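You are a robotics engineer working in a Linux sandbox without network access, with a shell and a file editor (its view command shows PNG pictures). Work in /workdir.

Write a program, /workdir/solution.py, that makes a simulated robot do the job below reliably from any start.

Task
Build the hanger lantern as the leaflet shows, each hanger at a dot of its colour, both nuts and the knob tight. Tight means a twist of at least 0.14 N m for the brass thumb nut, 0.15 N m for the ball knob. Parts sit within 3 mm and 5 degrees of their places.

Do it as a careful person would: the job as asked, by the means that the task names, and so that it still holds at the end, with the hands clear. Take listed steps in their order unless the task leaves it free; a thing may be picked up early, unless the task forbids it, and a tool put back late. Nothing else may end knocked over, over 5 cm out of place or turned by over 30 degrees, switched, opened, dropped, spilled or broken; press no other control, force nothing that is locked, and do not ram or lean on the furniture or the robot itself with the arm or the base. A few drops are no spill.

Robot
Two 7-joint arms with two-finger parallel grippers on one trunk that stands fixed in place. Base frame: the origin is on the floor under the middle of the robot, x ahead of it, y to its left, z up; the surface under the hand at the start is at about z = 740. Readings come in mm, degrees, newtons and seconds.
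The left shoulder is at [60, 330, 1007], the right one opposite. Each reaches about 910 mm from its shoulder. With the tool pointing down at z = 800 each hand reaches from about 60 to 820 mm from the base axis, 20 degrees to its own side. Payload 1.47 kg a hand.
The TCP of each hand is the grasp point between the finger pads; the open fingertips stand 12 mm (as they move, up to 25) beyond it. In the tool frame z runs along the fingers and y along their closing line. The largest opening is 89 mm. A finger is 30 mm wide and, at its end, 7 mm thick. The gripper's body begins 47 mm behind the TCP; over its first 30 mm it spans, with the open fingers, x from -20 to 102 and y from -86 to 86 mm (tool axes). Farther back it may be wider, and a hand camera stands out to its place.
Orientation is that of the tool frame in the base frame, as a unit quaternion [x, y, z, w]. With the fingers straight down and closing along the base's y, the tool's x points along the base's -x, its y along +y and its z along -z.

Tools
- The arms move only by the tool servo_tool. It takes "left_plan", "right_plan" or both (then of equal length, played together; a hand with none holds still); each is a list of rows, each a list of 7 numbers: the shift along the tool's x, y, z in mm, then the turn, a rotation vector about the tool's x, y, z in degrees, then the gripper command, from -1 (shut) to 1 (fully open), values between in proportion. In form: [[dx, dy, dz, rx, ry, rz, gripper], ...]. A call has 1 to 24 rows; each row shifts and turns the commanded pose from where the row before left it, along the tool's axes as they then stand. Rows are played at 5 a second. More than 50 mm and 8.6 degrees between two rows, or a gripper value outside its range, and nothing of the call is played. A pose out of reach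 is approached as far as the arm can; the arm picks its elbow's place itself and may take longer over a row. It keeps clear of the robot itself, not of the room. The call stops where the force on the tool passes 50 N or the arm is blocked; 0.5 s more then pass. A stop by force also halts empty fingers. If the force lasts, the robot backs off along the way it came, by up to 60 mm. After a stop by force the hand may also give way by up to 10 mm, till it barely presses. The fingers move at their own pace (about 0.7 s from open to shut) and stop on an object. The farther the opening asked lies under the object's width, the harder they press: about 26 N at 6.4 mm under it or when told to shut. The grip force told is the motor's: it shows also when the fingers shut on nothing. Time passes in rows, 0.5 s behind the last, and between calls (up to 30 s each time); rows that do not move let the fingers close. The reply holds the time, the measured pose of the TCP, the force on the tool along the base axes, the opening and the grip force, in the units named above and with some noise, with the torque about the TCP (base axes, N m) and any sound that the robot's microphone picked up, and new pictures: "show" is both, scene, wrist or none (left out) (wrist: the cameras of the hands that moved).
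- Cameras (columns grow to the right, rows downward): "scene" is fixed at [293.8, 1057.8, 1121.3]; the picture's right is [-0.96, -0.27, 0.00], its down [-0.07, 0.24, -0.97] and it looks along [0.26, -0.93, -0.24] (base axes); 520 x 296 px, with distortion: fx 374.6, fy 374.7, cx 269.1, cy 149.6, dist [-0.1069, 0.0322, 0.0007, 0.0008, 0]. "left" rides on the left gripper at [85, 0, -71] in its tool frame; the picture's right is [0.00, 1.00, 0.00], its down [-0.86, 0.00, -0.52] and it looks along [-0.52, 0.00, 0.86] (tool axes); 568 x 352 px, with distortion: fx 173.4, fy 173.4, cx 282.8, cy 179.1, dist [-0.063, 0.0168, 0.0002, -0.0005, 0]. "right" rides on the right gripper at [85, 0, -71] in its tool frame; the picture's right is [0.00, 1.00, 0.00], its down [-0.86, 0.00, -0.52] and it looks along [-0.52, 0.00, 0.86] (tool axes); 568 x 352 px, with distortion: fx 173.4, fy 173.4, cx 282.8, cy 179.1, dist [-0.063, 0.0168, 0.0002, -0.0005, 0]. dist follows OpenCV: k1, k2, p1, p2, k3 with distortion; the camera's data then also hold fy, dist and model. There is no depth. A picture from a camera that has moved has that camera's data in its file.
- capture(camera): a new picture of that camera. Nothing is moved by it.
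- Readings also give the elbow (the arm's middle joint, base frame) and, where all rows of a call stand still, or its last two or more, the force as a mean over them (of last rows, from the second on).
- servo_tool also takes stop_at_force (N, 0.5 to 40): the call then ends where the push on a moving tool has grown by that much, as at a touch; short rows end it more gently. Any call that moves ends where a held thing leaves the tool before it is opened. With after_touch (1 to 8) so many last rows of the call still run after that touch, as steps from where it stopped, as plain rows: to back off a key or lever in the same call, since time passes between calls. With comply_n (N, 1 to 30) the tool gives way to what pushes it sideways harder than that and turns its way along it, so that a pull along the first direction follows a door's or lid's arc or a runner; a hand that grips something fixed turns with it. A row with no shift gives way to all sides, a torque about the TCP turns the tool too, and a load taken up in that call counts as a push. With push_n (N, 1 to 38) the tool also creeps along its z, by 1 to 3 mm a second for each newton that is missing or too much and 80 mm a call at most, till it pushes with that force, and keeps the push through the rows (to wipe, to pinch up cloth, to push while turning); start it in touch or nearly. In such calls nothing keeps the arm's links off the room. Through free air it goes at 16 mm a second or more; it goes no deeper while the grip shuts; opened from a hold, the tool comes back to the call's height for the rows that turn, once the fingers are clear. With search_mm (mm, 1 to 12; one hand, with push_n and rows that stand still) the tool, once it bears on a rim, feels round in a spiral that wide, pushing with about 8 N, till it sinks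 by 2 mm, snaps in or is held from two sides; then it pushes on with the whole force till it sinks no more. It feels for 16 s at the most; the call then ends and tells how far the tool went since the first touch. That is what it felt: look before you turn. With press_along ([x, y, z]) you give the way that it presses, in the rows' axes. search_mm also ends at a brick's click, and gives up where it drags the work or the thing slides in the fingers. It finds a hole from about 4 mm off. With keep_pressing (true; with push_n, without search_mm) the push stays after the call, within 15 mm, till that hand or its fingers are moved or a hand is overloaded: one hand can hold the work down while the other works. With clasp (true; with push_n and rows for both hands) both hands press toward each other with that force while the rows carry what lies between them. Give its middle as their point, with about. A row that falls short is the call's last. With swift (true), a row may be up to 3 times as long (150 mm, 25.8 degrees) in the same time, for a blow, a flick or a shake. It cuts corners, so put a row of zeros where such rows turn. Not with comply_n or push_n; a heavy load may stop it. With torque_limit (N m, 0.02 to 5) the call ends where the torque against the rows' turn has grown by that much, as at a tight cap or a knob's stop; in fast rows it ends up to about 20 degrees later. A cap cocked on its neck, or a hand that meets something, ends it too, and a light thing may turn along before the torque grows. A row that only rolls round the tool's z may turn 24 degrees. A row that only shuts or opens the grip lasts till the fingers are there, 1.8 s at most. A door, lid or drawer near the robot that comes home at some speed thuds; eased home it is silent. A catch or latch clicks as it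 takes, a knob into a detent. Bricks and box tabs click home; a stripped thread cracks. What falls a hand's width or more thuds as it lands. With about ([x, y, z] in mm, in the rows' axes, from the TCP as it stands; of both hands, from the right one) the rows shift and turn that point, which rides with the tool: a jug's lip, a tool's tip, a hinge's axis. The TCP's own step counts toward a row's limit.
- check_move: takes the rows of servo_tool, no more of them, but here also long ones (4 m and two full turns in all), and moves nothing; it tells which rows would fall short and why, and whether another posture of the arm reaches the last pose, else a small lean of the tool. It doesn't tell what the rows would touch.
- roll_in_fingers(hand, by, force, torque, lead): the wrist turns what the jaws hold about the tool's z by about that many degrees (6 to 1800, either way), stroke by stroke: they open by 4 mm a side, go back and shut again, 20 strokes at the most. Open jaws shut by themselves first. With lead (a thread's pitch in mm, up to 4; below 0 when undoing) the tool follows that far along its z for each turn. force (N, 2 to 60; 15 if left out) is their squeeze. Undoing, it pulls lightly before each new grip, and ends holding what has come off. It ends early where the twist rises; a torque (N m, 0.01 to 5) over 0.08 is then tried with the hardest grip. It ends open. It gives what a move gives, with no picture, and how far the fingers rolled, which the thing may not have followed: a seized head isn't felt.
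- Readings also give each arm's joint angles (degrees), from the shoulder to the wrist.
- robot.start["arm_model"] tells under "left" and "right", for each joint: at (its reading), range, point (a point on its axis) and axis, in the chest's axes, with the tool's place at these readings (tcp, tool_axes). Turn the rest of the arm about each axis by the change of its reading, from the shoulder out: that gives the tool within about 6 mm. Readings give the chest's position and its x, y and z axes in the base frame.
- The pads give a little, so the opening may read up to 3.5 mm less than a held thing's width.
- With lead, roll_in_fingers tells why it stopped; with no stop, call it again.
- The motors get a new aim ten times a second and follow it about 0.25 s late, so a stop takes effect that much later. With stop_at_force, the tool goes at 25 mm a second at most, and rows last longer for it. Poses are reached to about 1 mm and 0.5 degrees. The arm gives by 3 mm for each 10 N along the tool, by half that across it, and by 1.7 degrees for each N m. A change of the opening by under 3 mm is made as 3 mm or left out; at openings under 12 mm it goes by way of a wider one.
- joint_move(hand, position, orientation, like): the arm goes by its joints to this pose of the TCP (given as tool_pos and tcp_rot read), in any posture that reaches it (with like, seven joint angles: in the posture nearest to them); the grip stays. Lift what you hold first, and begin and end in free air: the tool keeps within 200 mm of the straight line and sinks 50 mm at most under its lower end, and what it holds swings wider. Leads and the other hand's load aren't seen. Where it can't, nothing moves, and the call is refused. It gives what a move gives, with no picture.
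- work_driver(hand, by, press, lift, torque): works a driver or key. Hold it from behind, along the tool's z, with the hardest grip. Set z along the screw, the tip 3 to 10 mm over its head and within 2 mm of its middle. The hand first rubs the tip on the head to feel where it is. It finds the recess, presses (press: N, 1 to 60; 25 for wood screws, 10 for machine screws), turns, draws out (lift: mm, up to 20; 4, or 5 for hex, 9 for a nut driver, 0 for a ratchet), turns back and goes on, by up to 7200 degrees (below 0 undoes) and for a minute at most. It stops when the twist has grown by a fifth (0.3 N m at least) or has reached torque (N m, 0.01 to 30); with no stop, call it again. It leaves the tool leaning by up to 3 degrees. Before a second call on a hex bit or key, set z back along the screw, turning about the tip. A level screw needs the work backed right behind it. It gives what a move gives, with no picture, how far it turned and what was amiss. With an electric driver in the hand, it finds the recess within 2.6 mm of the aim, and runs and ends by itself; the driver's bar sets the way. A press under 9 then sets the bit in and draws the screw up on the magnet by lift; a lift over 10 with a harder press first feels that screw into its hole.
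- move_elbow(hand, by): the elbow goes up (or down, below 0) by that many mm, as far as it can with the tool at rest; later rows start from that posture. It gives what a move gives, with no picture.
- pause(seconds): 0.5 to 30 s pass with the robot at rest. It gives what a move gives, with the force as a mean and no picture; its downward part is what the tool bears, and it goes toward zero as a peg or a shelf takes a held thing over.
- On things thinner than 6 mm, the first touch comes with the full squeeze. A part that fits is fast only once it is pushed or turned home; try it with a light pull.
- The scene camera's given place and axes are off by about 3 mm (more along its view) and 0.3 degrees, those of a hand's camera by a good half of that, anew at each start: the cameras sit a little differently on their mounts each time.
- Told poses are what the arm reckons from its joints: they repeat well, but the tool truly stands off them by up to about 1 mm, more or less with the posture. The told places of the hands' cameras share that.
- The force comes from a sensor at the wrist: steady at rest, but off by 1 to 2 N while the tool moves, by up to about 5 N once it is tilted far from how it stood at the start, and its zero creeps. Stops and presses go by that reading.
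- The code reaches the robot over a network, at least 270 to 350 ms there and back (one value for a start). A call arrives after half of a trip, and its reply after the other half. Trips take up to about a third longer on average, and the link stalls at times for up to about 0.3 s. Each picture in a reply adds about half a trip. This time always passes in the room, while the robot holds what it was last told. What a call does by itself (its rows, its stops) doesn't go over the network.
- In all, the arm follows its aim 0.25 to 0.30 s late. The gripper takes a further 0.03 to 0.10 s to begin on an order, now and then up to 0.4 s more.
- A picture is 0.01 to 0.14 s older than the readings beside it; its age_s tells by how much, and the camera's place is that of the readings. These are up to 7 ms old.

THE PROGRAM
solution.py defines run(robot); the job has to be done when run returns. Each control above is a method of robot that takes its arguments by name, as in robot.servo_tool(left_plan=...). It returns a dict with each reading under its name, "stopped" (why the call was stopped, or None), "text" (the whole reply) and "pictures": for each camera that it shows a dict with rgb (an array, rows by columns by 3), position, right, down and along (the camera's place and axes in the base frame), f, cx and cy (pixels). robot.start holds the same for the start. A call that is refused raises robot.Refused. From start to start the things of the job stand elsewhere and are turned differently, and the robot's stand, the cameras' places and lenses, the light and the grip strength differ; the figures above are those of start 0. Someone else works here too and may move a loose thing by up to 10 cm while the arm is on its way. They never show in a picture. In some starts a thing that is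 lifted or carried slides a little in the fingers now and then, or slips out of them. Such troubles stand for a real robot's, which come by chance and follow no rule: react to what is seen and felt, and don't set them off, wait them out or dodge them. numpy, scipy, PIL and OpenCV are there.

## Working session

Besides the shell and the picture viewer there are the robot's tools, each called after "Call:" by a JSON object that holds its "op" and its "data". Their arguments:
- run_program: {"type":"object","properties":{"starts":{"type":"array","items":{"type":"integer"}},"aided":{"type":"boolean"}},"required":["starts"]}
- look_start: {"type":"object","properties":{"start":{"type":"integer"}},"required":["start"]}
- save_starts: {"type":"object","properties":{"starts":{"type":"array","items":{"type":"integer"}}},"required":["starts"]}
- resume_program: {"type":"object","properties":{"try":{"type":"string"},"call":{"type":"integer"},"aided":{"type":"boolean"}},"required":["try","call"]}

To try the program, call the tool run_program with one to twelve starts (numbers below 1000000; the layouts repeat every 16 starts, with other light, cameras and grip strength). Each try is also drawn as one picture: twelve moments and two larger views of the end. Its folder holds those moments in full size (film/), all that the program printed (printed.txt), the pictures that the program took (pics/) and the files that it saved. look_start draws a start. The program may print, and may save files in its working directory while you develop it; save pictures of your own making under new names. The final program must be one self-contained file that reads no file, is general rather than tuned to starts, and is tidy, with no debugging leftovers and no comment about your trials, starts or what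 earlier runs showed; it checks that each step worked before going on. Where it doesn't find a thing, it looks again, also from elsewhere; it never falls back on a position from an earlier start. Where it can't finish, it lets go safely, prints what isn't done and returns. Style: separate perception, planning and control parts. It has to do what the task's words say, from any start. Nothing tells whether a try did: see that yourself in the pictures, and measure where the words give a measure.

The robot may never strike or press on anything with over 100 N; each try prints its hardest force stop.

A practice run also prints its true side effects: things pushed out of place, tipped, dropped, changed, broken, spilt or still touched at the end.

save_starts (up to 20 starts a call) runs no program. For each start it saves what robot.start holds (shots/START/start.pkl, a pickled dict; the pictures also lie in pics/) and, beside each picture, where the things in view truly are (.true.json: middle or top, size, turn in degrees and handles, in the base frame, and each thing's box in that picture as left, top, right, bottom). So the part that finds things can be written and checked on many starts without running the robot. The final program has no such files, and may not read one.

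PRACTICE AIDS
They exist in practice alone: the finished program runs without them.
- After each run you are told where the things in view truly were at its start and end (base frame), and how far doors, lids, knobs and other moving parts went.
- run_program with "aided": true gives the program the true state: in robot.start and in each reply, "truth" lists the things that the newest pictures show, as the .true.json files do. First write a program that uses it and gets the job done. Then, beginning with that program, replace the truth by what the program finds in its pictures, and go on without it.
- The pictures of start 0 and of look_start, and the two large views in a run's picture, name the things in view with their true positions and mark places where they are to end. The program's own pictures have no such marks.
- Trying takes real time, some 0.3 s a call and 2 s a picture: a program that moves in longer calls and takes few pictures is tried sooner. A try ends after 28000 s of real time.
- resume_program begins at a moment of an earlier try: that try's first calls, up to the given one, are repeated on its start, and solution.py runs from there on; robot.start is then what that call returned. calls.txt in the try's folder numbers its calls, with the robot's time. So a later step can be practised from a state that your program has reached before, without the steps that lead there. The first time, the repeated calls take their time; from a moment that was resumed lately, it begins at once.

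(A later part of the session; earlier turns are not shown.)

```bash
cd /workdir && ls && wc -l src/* && cat b.sh lg.sh
```

```text
__pycache__
b.sh
cal0.py
data.py
dev.py
exp
kin0.py
lens.pkl
lg.sh
lib0.py
m1.py
m2.py
m3.py
m4.py
m5.py
mot0.py
pics
runs
seat.pkl
sheet.py
shots
solution.py
src
start0
t1.py
t10.py
t11.py
t2.py
t3.py
t4.py
t5.py
t6.py
t7.py
t8.py
t9.py
v
  107 src/10_geometry.py
  111 src/20_solids.py
  109 src/25_parts.py
  111 src/27_kinds.py
  184 src/30_vision.py
   71 src/32_find.py
   52 src/34_track.py
   76 src/40_kin.py
   78 src/42_bench.py
  262 src/50_plan.py
  124 src/60_hand.py
  385 src/70_job.py
 1670 total
#!/bin/bash
# b.sh final | b.sh dev [stop-expression] [resume-checkpoint]
cd /workdir; cat src/*.py > solution.py
if [ "$1" = dev ]; then
  cat exp/trace.py >> solution.py
  echo "STOP = ${2:-None}" >> solution.py
  echo "RESUME = '/workdir/runs/$3'" >> solution.py
  [ -f exp/patch.py ] && cat exp/patch.py >> solution.py
fi
python -c "exec(open('solution.py').read())" && wc -l solution.py
#!/bin/bash
# lg.sh run [from-call] [to-call] : compact log
awk -v a=${2:-0} -v b=${3:-99999} '{if (match($0,/#[0-9]+/)) n=substr($0,RSTART+1,RLENGTH-1)+0; if (n>=a && n<=b) print}' runs/$1/log.txt | sed 's/  */ /g; s/\[ /[/g' | cut -c1-210
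```

```bash
cd /workdir && cat src/10_geometry.py src/20_solids.py src/25_parts.py src/27_kinds.py
```

```text
"""Builds the hanger lantern: candle, sleeve, beads, disc, nuts, hangers, lid and knob.

Lengths are in mm, angles in degrees, forces in N, all in the robot's base frame unless said otherwise.
"""
import copy
import heapq
from dataclasses import dataclass, field, replace

import cv2
import numpy as np
from scipy.ndimage import gaussian_filter1d, maximum_filter
from scipy.optimize import least_squares
from scipy.spatial.transform import Rotation


class Trouble(Exception):
    """A step did not go as it should."""


class Slipped(Trouble):
    """The held part has left the fingers."""


# ======================================================================================================
# Geometry
# ======================================================================================================

X, Y, Z = np.eye(3)


def rot(axis, degrees):
    return Rotation.from_rotvec(np.asarray(axis, float) * np.radians(degrees)).as_matrix()


def rotvec(matrix):
    return Rotation.from_matrix(matrix).as_rotvec(degrees=True)


def heading(azimuth):
    return np.array([np.cos(np.radians(azimuth)), np.sin(np.radians(azimuth)), 0.0])


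def azimuth_of(vector):
    return float(np.degrees(np.arctan2(vector[1], vector[0])))


def wrap(angle, period=360.0):
    return (angle + period / 2) % period - period / 2


def unit(vectors):
    return vectors / (np.linalg.norm(vectors, axis=-1, keepdims=True) + 1e-12)


def flat(vector):
    return np.asarray(vector, float) * [1, 1, 0]


def pointing(axis):
    """The least turn that takes z to the axis."""
    return rot(unit(np.cross(Z, axis) + 1e-9 * X), np.degrees(np.arccos(np.clip(axis[2], -1, 1))))


def lean(azimuth, tilt):
    """Tool axes with the fingers down, tilted toward the azimuth, and the camera on that side."""
    return rot(Z, azimuth) @ rot(Y, -tilt) @ np.diag([1.0, -1.0, -1.0])


@dataclass(frozen=True, eq=False)
class Pose:
    p: np.ndarray
    R: np.ndarray = field(default_factory=lambda: np.eye(3))

    def __matmul__(self, other):
        if isinstance(other, Pose):
            return Pose(self.p + self.R @ other.p, self.R @ other.R)
        return np.asarray(other, float) @ self.R.T + self.p

    def __add__(self, shift):
        return Pose(self.p + shift, self.R)

    def __sub__(self, shift):
        return Pose(self.p - shift, self.R)

    @property
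    def inv(self):
        return Pose(-self.R.T @ self.p, self.R.T)

    @property
    def yaw(self):
        return azimuth_of(self.R[:, 0])

    @property
    def tilt(self):
        return float(np.degrees(np.arccos(np.clip(self.R[2, 2], -1, 1))))

    def turned(self, matrix, about):
        return Pose(about + matrix @ (self.p - about), matrix @ self.R)

    def toward(self, other, share):
        turn = rotvec(self.R.T @ other.R)
        return Pose(self.p + share * (other.p - self.p), self.R @ rot(turn, share))


def upright(position, yaw=0.0):
    return Pose(np.asarray(position, float), rot(Z, yaw))



@dataclass(frozen=True, eq=False)
class Solid:
    """A box, or a cylinder along z, given by its middle and half its size."""

    pose: Pose
    half: np.ndarray
    round: bool = False

    def at(self, pose):
        return replace(self, pose=pose @ self.pose)

    def distance(self, points):
        local = np.abs(self.pose.inv @ points)
        if self.round:
            local[..., 0], local[..., 1] = np.hypot(local[..., 0], local[..., 1]), -1e3
        over = local - self.half
        return np.linalg.norm(np.maximum(over, 0), axis=-1) + np.minimum(over.max(-1), 0)

    def hides(self, eye, points, grown):
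        """Whether the solid, grown by so much, stands between the eye and each of the points."""
        origin, half = self.pose.inv @ eye, self.half + grown
        ray = (points - eye) @ self.pose.R + 1e-9
        low, high = np.sort([(-half - origin) / ray, (half - origin) / ray], axis=0)
        enter, leave = np.maximum(low.max(-1), 0), np.minimum(high.min(-1), 1)
        if self.round:
            square = (ray[..., :2] ** 2).sum(-1)
            nearest = -(ray[..., :2] @ origin[:2]) / square
            chord = np.sqrt(np.maximum(nearest ** 2 - (origin[:2] @ origin[:2] - half[0] ** 2) / square, 0))
            enter, leave = np.maximum(enter, nearest - chord), np.minimum(leave, nearest + chord)
        return enter < leave

    def skin(self, step):
        """Points on the surface, no farther apart than the step."""
        grid = np.stack(np.meshgrid(*[np.linspace(-1, 1, int(np.ceil(2 * h / step)) + 1) for h in self.half]), -1)
        grid = grid[np.abs(grid).max(-1) == 1]
        if self.round:
            grid[:, :2] = unit(grid[:, :2]) * np.abs(grid[:, :2]).max(-1, keepdims=True)
        return self.pose @ (grid * self.half)


def box(xs, ys, zs):
    low, high = np.sort([xs, ys, zs], axis=1).T
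    return Solid(Pose((low + high) / 2), (high - low) / 2)


def drum(radius, low, high, at=(0, 0)):
    return Solid(upright([*at, (low + high) / 2]), np.array([radius, radius, (high - low) / 2]), True)


def ring(radius, z, at=(0, 0), step=4.0):
    """Edge marks round a level circle. A mark is a point and the edge's direction there."""
    angles = np.linspace(0, 2 * np.pi, int(np.clip(2 * np.pi * radius / step, 10, 64)), endpoint=False)
    out = np.stack([np.cos(angles), np.sin(angles), 0 * angles], -1)
    return np.stack([radius * out + [*at, z], np.cross(Z, out)], 1)


def lines(*corners, step=4.0):
    """Edge marks along straight lines from corner to corner."""
    marks = []
    for a, b in zip(np.array(corners[:-1], float), np.array(corners[1:], float)):
        count = int(np.clip(np.linalg.norm(b - a) / step, 1, 10))
        marks += [(a + (b - a) * (i + 1) / (count + 1), unit(b - a)) for i in range(count)]
    return np.array(marks)


def carried(marks, pose):
    return np.stack([pose @ marks[:, 0], marks[:, 1] @ pose.R.T], 1)


@dataclass(frozen=True, eq=False)
class Shape:
    """What a thing looks like and the room it takes, in its own frame.

    Sharp edges are listed. The flanks of posts, the rims of balls (radius, height, from and to which height) and
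    the mouths of a bore (radius, height, facing up or down) follow from where the eye is.
    """

    edges: tuple = ()
    posts: tuple = ()
    balls: tuple = ()
    mouths: tuple = ()
    bulk: tuple = ()

    @property
    def solids(self):
        return [*self.posts, *self.bulk]

    def outline(self, eye):
        """The edge marks that the thing itself doesn't hide from the eye."""
        marks = list(self.edges)
        for post in self.posts:
            away = flat(eye - post.pose.p)
            share = post.half[0] / (np.linalg.norm(away) + 1e-9)
            for side in (-1, 1) if share < 0.7 else ():
                flank = post.pose.p + post.half[0] * heading(azimuth_of(away) + side * np.degrees(np.arccos(share)))
                marks.append(lines(flank - post.half[2] * Z, flank + post.half[2] * Z))
        for radius, z, (low, high) in self.balls:
            toward = unit(eye - z * Z)
            share = radius / np.linalg.norm(eye - z * Z)
            facing = Pose(z * Z + share * radius * toward, pointing(toward))
            rim = carried(ring(radius * np.sqrt(1 - share ** 2), 0, step=2.5), facing)
            marks.append(rim[(rim[:, 0, 2] > low) & (rim[:, 0, 2] < high)])
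        marks += [ring(radius, z, step=1.5) for radius, z, way in self.mouths if way * unit(eye - z * Z)[2] > 0.25]
        marks = np.concatenate(marks)
        return marks[~hidden(eye, marks[:, 0], self.solids, -0.4)]


def hidden(eye, points, solids, grown):
    return np.any([np.zeros(points.shape[:-1], bool)] + [solid.hides(eye, points, grown) for solid in solids], 0)


# ======================================================================================================
# The kit and the gripper. A part's origin is the middle of its underside.
# ======================================================================================================

STATIONS = 22.5 + 45 * np.arange(8)
POST_PLACES = (-46.0, 46.0)
BASE_TOP, POST_TOP, ROD_TIP = 28.0, 206.0, 242.0
DISC_SEAT, DISC_TOP, HUB_TOP, STUD_TIP = 222.0, 8.6, 34.0, 66.0
HANGER_RADIUS, HANGER_SEAT, HANGER_LENGTH = 67.5, 4.0, 250.0
DOT_RADIUS = 82.1
CANDLE_SEAT, SLEEVE_SEAT, LID_SEAT, KNOB_SEAT = 16.0, 22.0, 244.0, 278.0
NECK, NECK_WIDTH = np.array([60.0, 0, 124]), 9.6
PITCH, THREAD_LEAD_IN = 1.0, 3.0


def round_about(marks):
    return np.concatenate([carried(marks, upright(0 * Z, angle)) for angle in STATIONS])


def hanger_shape():
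    def mirrored(points):
        return points + [(x, HANGER_LENGTH - z) for x, z in points[::-1]]

    def on_faces(points):
        return [lines(*[(x, y, z) for x, z in points], step=8) for y in (-4.8, 4.8)]

    def strut(a, b):
        a, b = np.insert(a, 1, 0.0), np.insert(b, 1, 0.0)
        return Solid(Pose((a + b) / 2, pointing(unit(b - a))), np.array([5, 4.8, np.linalg.norm(b - a) / 2]))

    edges = on_faces(mirrored([(7.7, 2), (7.7, 24), (46.2, 87.5), (58, 101), (73.5, 112), (81, 119.5), (82.8, 124.9)]))
    edges += on_faces(mirrored([(-0.3, 35), (54, 124.9)]))
    bulk = [box((54, 73), (-4.8, 4.8), (112, 138)), box((73, 82.5), (-4.8, 4.8), (120, 130))]
    for end, inward in ((0, 1), (HANGER_LENGTH, -1)):
        edges += on_faces([(-7.7, end + 2 * inward), (-7.7, end + 31 * inward)])
        edges.append(lines(*[(6.2 * x, 4.6 * y, end + 0.5 * inward)
                             for x, y in ((-1, -1), (1, -1), (1, 1), (-1, 1), (-1, -1))], step=2))
        bulk += [box((-7.7, 7.7), (-4.8, 4.8), (end + inward, end + 32 * inward)),
                 strut((3.8, end + 29 * inward), (59.0, end + 120 * inward))]
    return Shape(tuple(edges), (drum(3.3, 32, 218, at=(-4.5, 0)),), bulk=tuple(bulk))


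BASE = Shape(
    (ring(89, BASE_TOP), ring(30.1, BASE_TOP), round_about(ring(4.8, BASE_TOP, at=(DOT_RADIUS, 0))),
     round_about(lines(*[(x, y, BASE_TOP) for x, y in ((75, -5.3), (59.6, -5.3), (59.6, 5.3), (75, 5.3))])),
     *[ring(5.9, POST_TOP, at=(0, y)) for y in POST_PLACES], *[ring(1.8, ROD_TIP, at=(0, y)) for y in POST_PLACES]),
    (*[drum(5.9, BASE_TOP, POST_TOP, at=(0, y)) for y in POST_PLACES],
     *[drum(2.6, POST_TOP, ROD_TIP - 1, at=(0, y)) for y in POST_PLACES]),
    bulk=(drum(89, 0, BASE_TOP),))
CANDLE = Shape((ring(22.3, 100), ring(19, 100), ring(22.3, 0)), (drum(22.3, 0, 100),), bulk=(drum(4, 100, 114),))
SLEEVE = Shape((ring(29.1, 135), ring(26.7, 135), ring(29.1, 0)), (drum(29.1, 0, 135),))
BEAD = Shape(balls=((10.6, 8, (-1.5, 17.5)),), mouths=((3.3, 16, 1), (3.3, 0, -1)),
             bulk=(drum(6.5, 0, 16), drum(9.5, 5, 11)))
NUT = Shape((ring(9.4, 11.6, step=2.5), ring(9.7, 1, step=2.5)), (drum(9.7, 1, 11.4),), mouths=((3.1, 12, 1),))
DISC = Shape(
    (round_about(lines(*[(x, y, DISC_TOP) for x, y in (
        (70.1, -29), (74.5, -7.3), (70.5, -5.6), (58.5, -5.6), (58.5, 5.6), (70.5, 5.6), (74.5, 7.3), (70.1, 29))],
        step=6)), ring(12, HUB_TOP), ring(12, DISC_TOP), ring(1.9, STUD_TIP)),
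    (drum(12, DISC_TOP, HUB_TOP), drum(2.6, HUB_TOP, STUD_TIP - 1)), bulk=(drum(75, 0, DISC_TOP),))
DISC_HOLES = Shape(tuple(ring(3.5, DISC_TOP, at=(0, y)) for y in POST_PLACES), bulk=DISC.posts)
HANGER = hanger_shape()
LID = Shape((ring(79.5, 13.6), ring(67.6, 13.6), ring(83.7, 0.4), ring(15.3, 33), ring(3.1, 33)),
            (drum(15.3, 15, 33),), bulk=(drum(79, 2, 13.6), drum(83.5, 0, 1)))
KNOB = Shape(balls=((13.6, 19, (9, 40)),), bulk=(drum(6, 0, 30), drum(11, 11, 27)))

# What stands round the jig, in the frame of the base as it is found.
TABLE_LEVEL = -9.0
JIG = [box((91, 105), (-52, 52), (0, 16)).at(upright(0 * Z, yaw)) for yaw in (0, 90, 180, 270)]
RAILS = [box((x - 6, x + 6), (268, 430), (0, 8)) for x in (-135, -65)]
RACK = box((-22, 22), (-36, 36), (-HANGER_SEAT, 24))
TABLE = box((-225, 700), (-700, 900), (-70, TABLE_LEVEL))
BOARD = box((-190, 160), (-450, 440), (TABLE_LEVEL, 0))
LEAFLET = box((0, 170), (110, 550), (0, 340)).at(Pose(np.array([215, 0, TABLE_LEVEL]), rot(Y, 30)))
SHELVES = box((-900, -200), (-900, -595), (-700, 1200))
PARTS_AREA, RACKS_AREA = box((-250, 210), (30, 540), (0, 140)), box((-210, 110), (-440, -190), (0, 258))

# A hand's camera in the tool frame.
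MOUNT = Pose(np.array([85.05, 0, -70.3]), rot(Y, -31.16) @ rot(Z, 90))
FULLY_OPEN = 89.0


def fingertip(gap):
    """How far the fingertips stand beyond the TCP."""
    return np.sqrt(55 ** 2 - (gap / 2 - 9) ** 2) - 30.0


def gripper(gap):
    """The gripper in the tool frame: fingers first, the camera's housing last."""
    tip, inner = fingertip(gap), gap / 2
    solids = []
    for side in (-1, 1):
        solids += [box((-15.5, 15.5), side * (inner + np.array([0, 7.3])), (tip - 42, tip)),
                   box((-8, 8), side * (inner + np.array([7, 14.3])), (tip - 42, tip - 11)),
                   box((-12, 12), side * (inner + np.array([5, 24])), (tip - 60, tip - 38)),
                   box((-12, 12), (side * 10, side * (52 + 0.38 * gap)), (-70, tip - 55))]
    return solids + [box((-20, 38), (-52, 52), (-150, -47)), box((-55, -20), (-17, 17), (-117, -80)),
                     box((-38, 38), (-38, 38), (-170, -90)), box((38, 90), (-13, 13), (-130, -85)),
                     box((72, 102), (-13, 13), (-95, -62))]


def finger_shape(side, opened):
    """The edges of one finger that a hand's camera sees. The origin is the middle of the pad's end."""
    strokes = [((15.65, 2.5, -1.9), (15.65, 6.3, -1.9)), ((15.65, 6.85, -3), (15.65, 6.85, -14)),
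               ((7.6, 9, -11), (7.6, 13, -11)), ((7.6, 13.85, -12), (7.6, 13.85, -29))]
    if opened:
        strokes += [((13, 0, -0.3), (-13, 0, -0.3)), ((-15.65, 0, -5), (-15.65, 0, -35))]
    return Shape(tuple(lines(*np.array(stroke) * [1, side, 1], step=1.5) for stroke in strokes))


@dataclass(frozen=True, eq=False)
class Look:
    """How a kind of part is told in pictures."""

    shape: Shape
    paint: str
    spots: np.ndarray                     # points of the part that show its paint
    lies: tuple = (upright(0 * Z),)       # the ways it may rest, over the board's level
    sketch: Shape = None                  # an outline that all these have in common, on the first one's level
    doubt: tuple = (3, 3, 3, 0.01, 0.01, 0.01)
    key: Shape = None                     # edges that tell its turn where the outline doesn't


def lying(azimuth, height, middle):
    """A part on its side, with the point that far along its axis at the height."""
    axes = rot(Z, azimuth) @ rot(Y, 90)
    return Pose(height * Z - axes @ (middle * Z), axes)


BASE_LOOK = Look(BASE, "wood", ring(45, BASE_TOP)[:, 0], tuple(upright(0 * Z, yaw) for yaw in range(0, 180, 5)),
                 Shape((ring(89, BASE_TOP), ring(30.1, BASE_TOP))), (3, 3, 3, 0.01, 0.01, 3))
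CANDLE_LOOK = Look(CANDLE, "pale", ring(14, 94)[:, 0])
SLEEVE_LOOK = Look(SLEEVE, "pale", ring(27, 130)[:, 0])
BEAD_LOOK = Look(BEAD, "wood", ring(6, 12)[:, 0],
                 tuple(pose + level * Z for level in (0, TABLE_LEVEL)
                       for pose in (upright(0 * Z), *[lying(azimuth, 10.5, 8) for azimuth in range(0, 180, 20)])),
                 Shape(balls=((10.5, 5, (-20, 20)),)))
NUT_LOOK = Look(NUT, "brass", ring(6.5, 11)[:, 0])
DISC_LOOK = Look(DISC, "wood", ring(35, DISC_TOP)[:, 0],
                 tuple(Pose(7 * Z, slope @ rot(Z, yaw)) for yaw in (0, 11, 22, 34)
                       for slope in (np.eye(3), *[rot(heading(azimuth), 11) for azimuth in range(0, 360, 60)])),
                 Shape((ring(75, DISC_TOP, step=9), ring(12, HUB_TOP), ring(12, DISC_TOP)), DISC.posts),
                 (3, 3, 5, 5, 5, 6), DISC_HOLES)
LID_LOOK = Look(LID, "pale", ring(45, 14)[:, 0], doubt=(3, 3, 3, 2, 2, 0.01))
KNOB_LOOK = Look(KNOB, "teal", ring(6, 24)[:, 0])
HANGER_LOOKS = [Look(HANGER, paint, lines((0, 0, 250), (0, 0, 222), (40, 0, 160), step=12)[:, 0],
                     (upright(HANGER_SEAT * Z),), doubt=(3, 3, 2, 1.2, 1.2, 3)) for paint in ("yellow", "teal")]

OPEN_BY, LIFT, PAD = 15.0, 38.0, 15.65
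SPANNER_GAP, SPANNER_TRAIL, SPANNER_SLACK = 74.0, 33.0, 12.0
ALL_ROUND = tuple(range(0, 360, 15))


@dataclass(frozen=True, eq=False)
class Kind:
    """How a kind of part is taken and set in its seat."""

    name: str
    look: Look
    seats: tuple                          # in the lantern's frame
    width: float                          # what the fingers read on it
    floor: float                          # how low on it the fingertips go
    entry: float                          # how far over its seat it meets what guides it in
    stops: tuple                          # where to look on the way in: behind, to the right of and over the seat
    leans: tuple = (0, 5, 10, 16, 24, 35)
    sides: tuple = ALL_ROUND              # the azimuths at which it can be gripped
    turns: tuple = ALL_ROUND              # the turns with which it fits its seat
    aheads: tuple = (8,)                  # how far past its axis leaning fingers may go
    clear: float = 45.0                   # how far back along the fingers the hand is clear of it
    release: float = 6.0                  # how much the fingers open to let it go
    shy: float = 0.0                      # how far the hand moves to its right meanwhile
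    reversible: float = 0.0               # its height, if either end may be up
    torque: float = 0.0                   # what makes it tight, if it has a thread

    @property
    def shape(self):
        return self.look.shape

    @property
    def count(self):
        return 4 if self.shape is HANGER else len(self.seats)

    @property
    def small(self):
        return max(solid.half.max() for solid in self.shape.solids) < 20

    @property
    def rest(self):
        """How far over its seat it comes to rest when it is set down."""
        return self.entry - THREAD_LEAD_IN if self.torque else 0.0

    def grip(self, azimuth, tilt, ahead=8):
        """The tool's pose in the part's frame."""
        axes = lean(azimuth, tilt)
        tip = np.clip(0.4 * tilt, -8, ahead) * heading(azimuth) + (self.floor + PAD * abs(axes[2, 0])) * Z
        return Pose(tip - fingertip(self.width) * axes[:, 2], axes)


def seats_at(height, places=(0,)):
    return tuple(upright([0, y, height]) for y in places)


SOCKETS = tuple(upright(HANGER_RADIUS * heading(station) + HANGER_SEAT * Z, station) for station in STATIONS)
CANDLES = Kind("candle", CANDLE_LOOK, seats_at(CANDLE_SEAT), 44.7, 45, 12, ((80, 0, 26), (0, 0, 18)), (45, 55, 38),
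               aheads=(-1,), clear=65, release=5)
SLEEVES = Kind("sleeve", SLEEVE_LOOK, seats_at(SLEEVE_SEAT), 57.7, 96, 6, ((80, 0, 120), (0, 0, 120), (0, 0, 13)),
               (78, 70, 85), aheads=(2,), clear=65, release=4, reversible=135)
BEADS = Kind("bead", BEAD_LOOK, seats_at(POST_TOP, POST_PLACES), 20.6, 2, 36, ((0, 0, 54), (0, 0, 41)), reversible=16)
DISCS = Kind("disc", DISC_LOOK, seats_at(DISC_SEAT), 24.1, 11, 20, ((100, 0, 36), (0, 0, 25)), turns=(0, 180), clear=65)
NUTS = Kind("nut", NUT_LOOK, seats_at(DISC_SEAT + DISC_TOP, POST_PLACES), 19.9, 2, 11.4, ((0, 0, 30), (0, 0, 16)),
            reversible=12, torque=0.14)
YELLOWS, TEALS = (Kind(f"{look.paint} hanger", look, SOCKETS, 15.9, 228.6, 24, ((0, 60, LIFT), (0, 22, 31), (0, 0, 30)),
                       (20, 26, 14, 32), (90,), (0,), aheads=(7, -3), clear=40, release=4.5, shy=2)
                  for look in HANGER_LOOKS)
LIDS = Kind("lid", LID_LOOK, seats_at(LID_SEAT), 31.9, 17, 32, ((105, 0, 56), (0, 0, 51), (0, 0, 47)))
KNOBS = Kind("knob", KNOB_LOOK, seats_at(KNOB_SEAT), 27.0, 11, 10, ((0, 0, 28), (0, 0, 15)), torque=0.15)

LOOSE_KINDS, HANGER_KINDS = (SLEEVES, CANDLES, LIDS, DISCS, KNOBS, NUTS, BEADS), (YELLOWS, TEALS)
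LEAFLET_ORDER = (CANDLES, SLEEVES, BEADS, DISCS, NUTS, YELLOWS, TEALS, LIDS, KNOBS)
```

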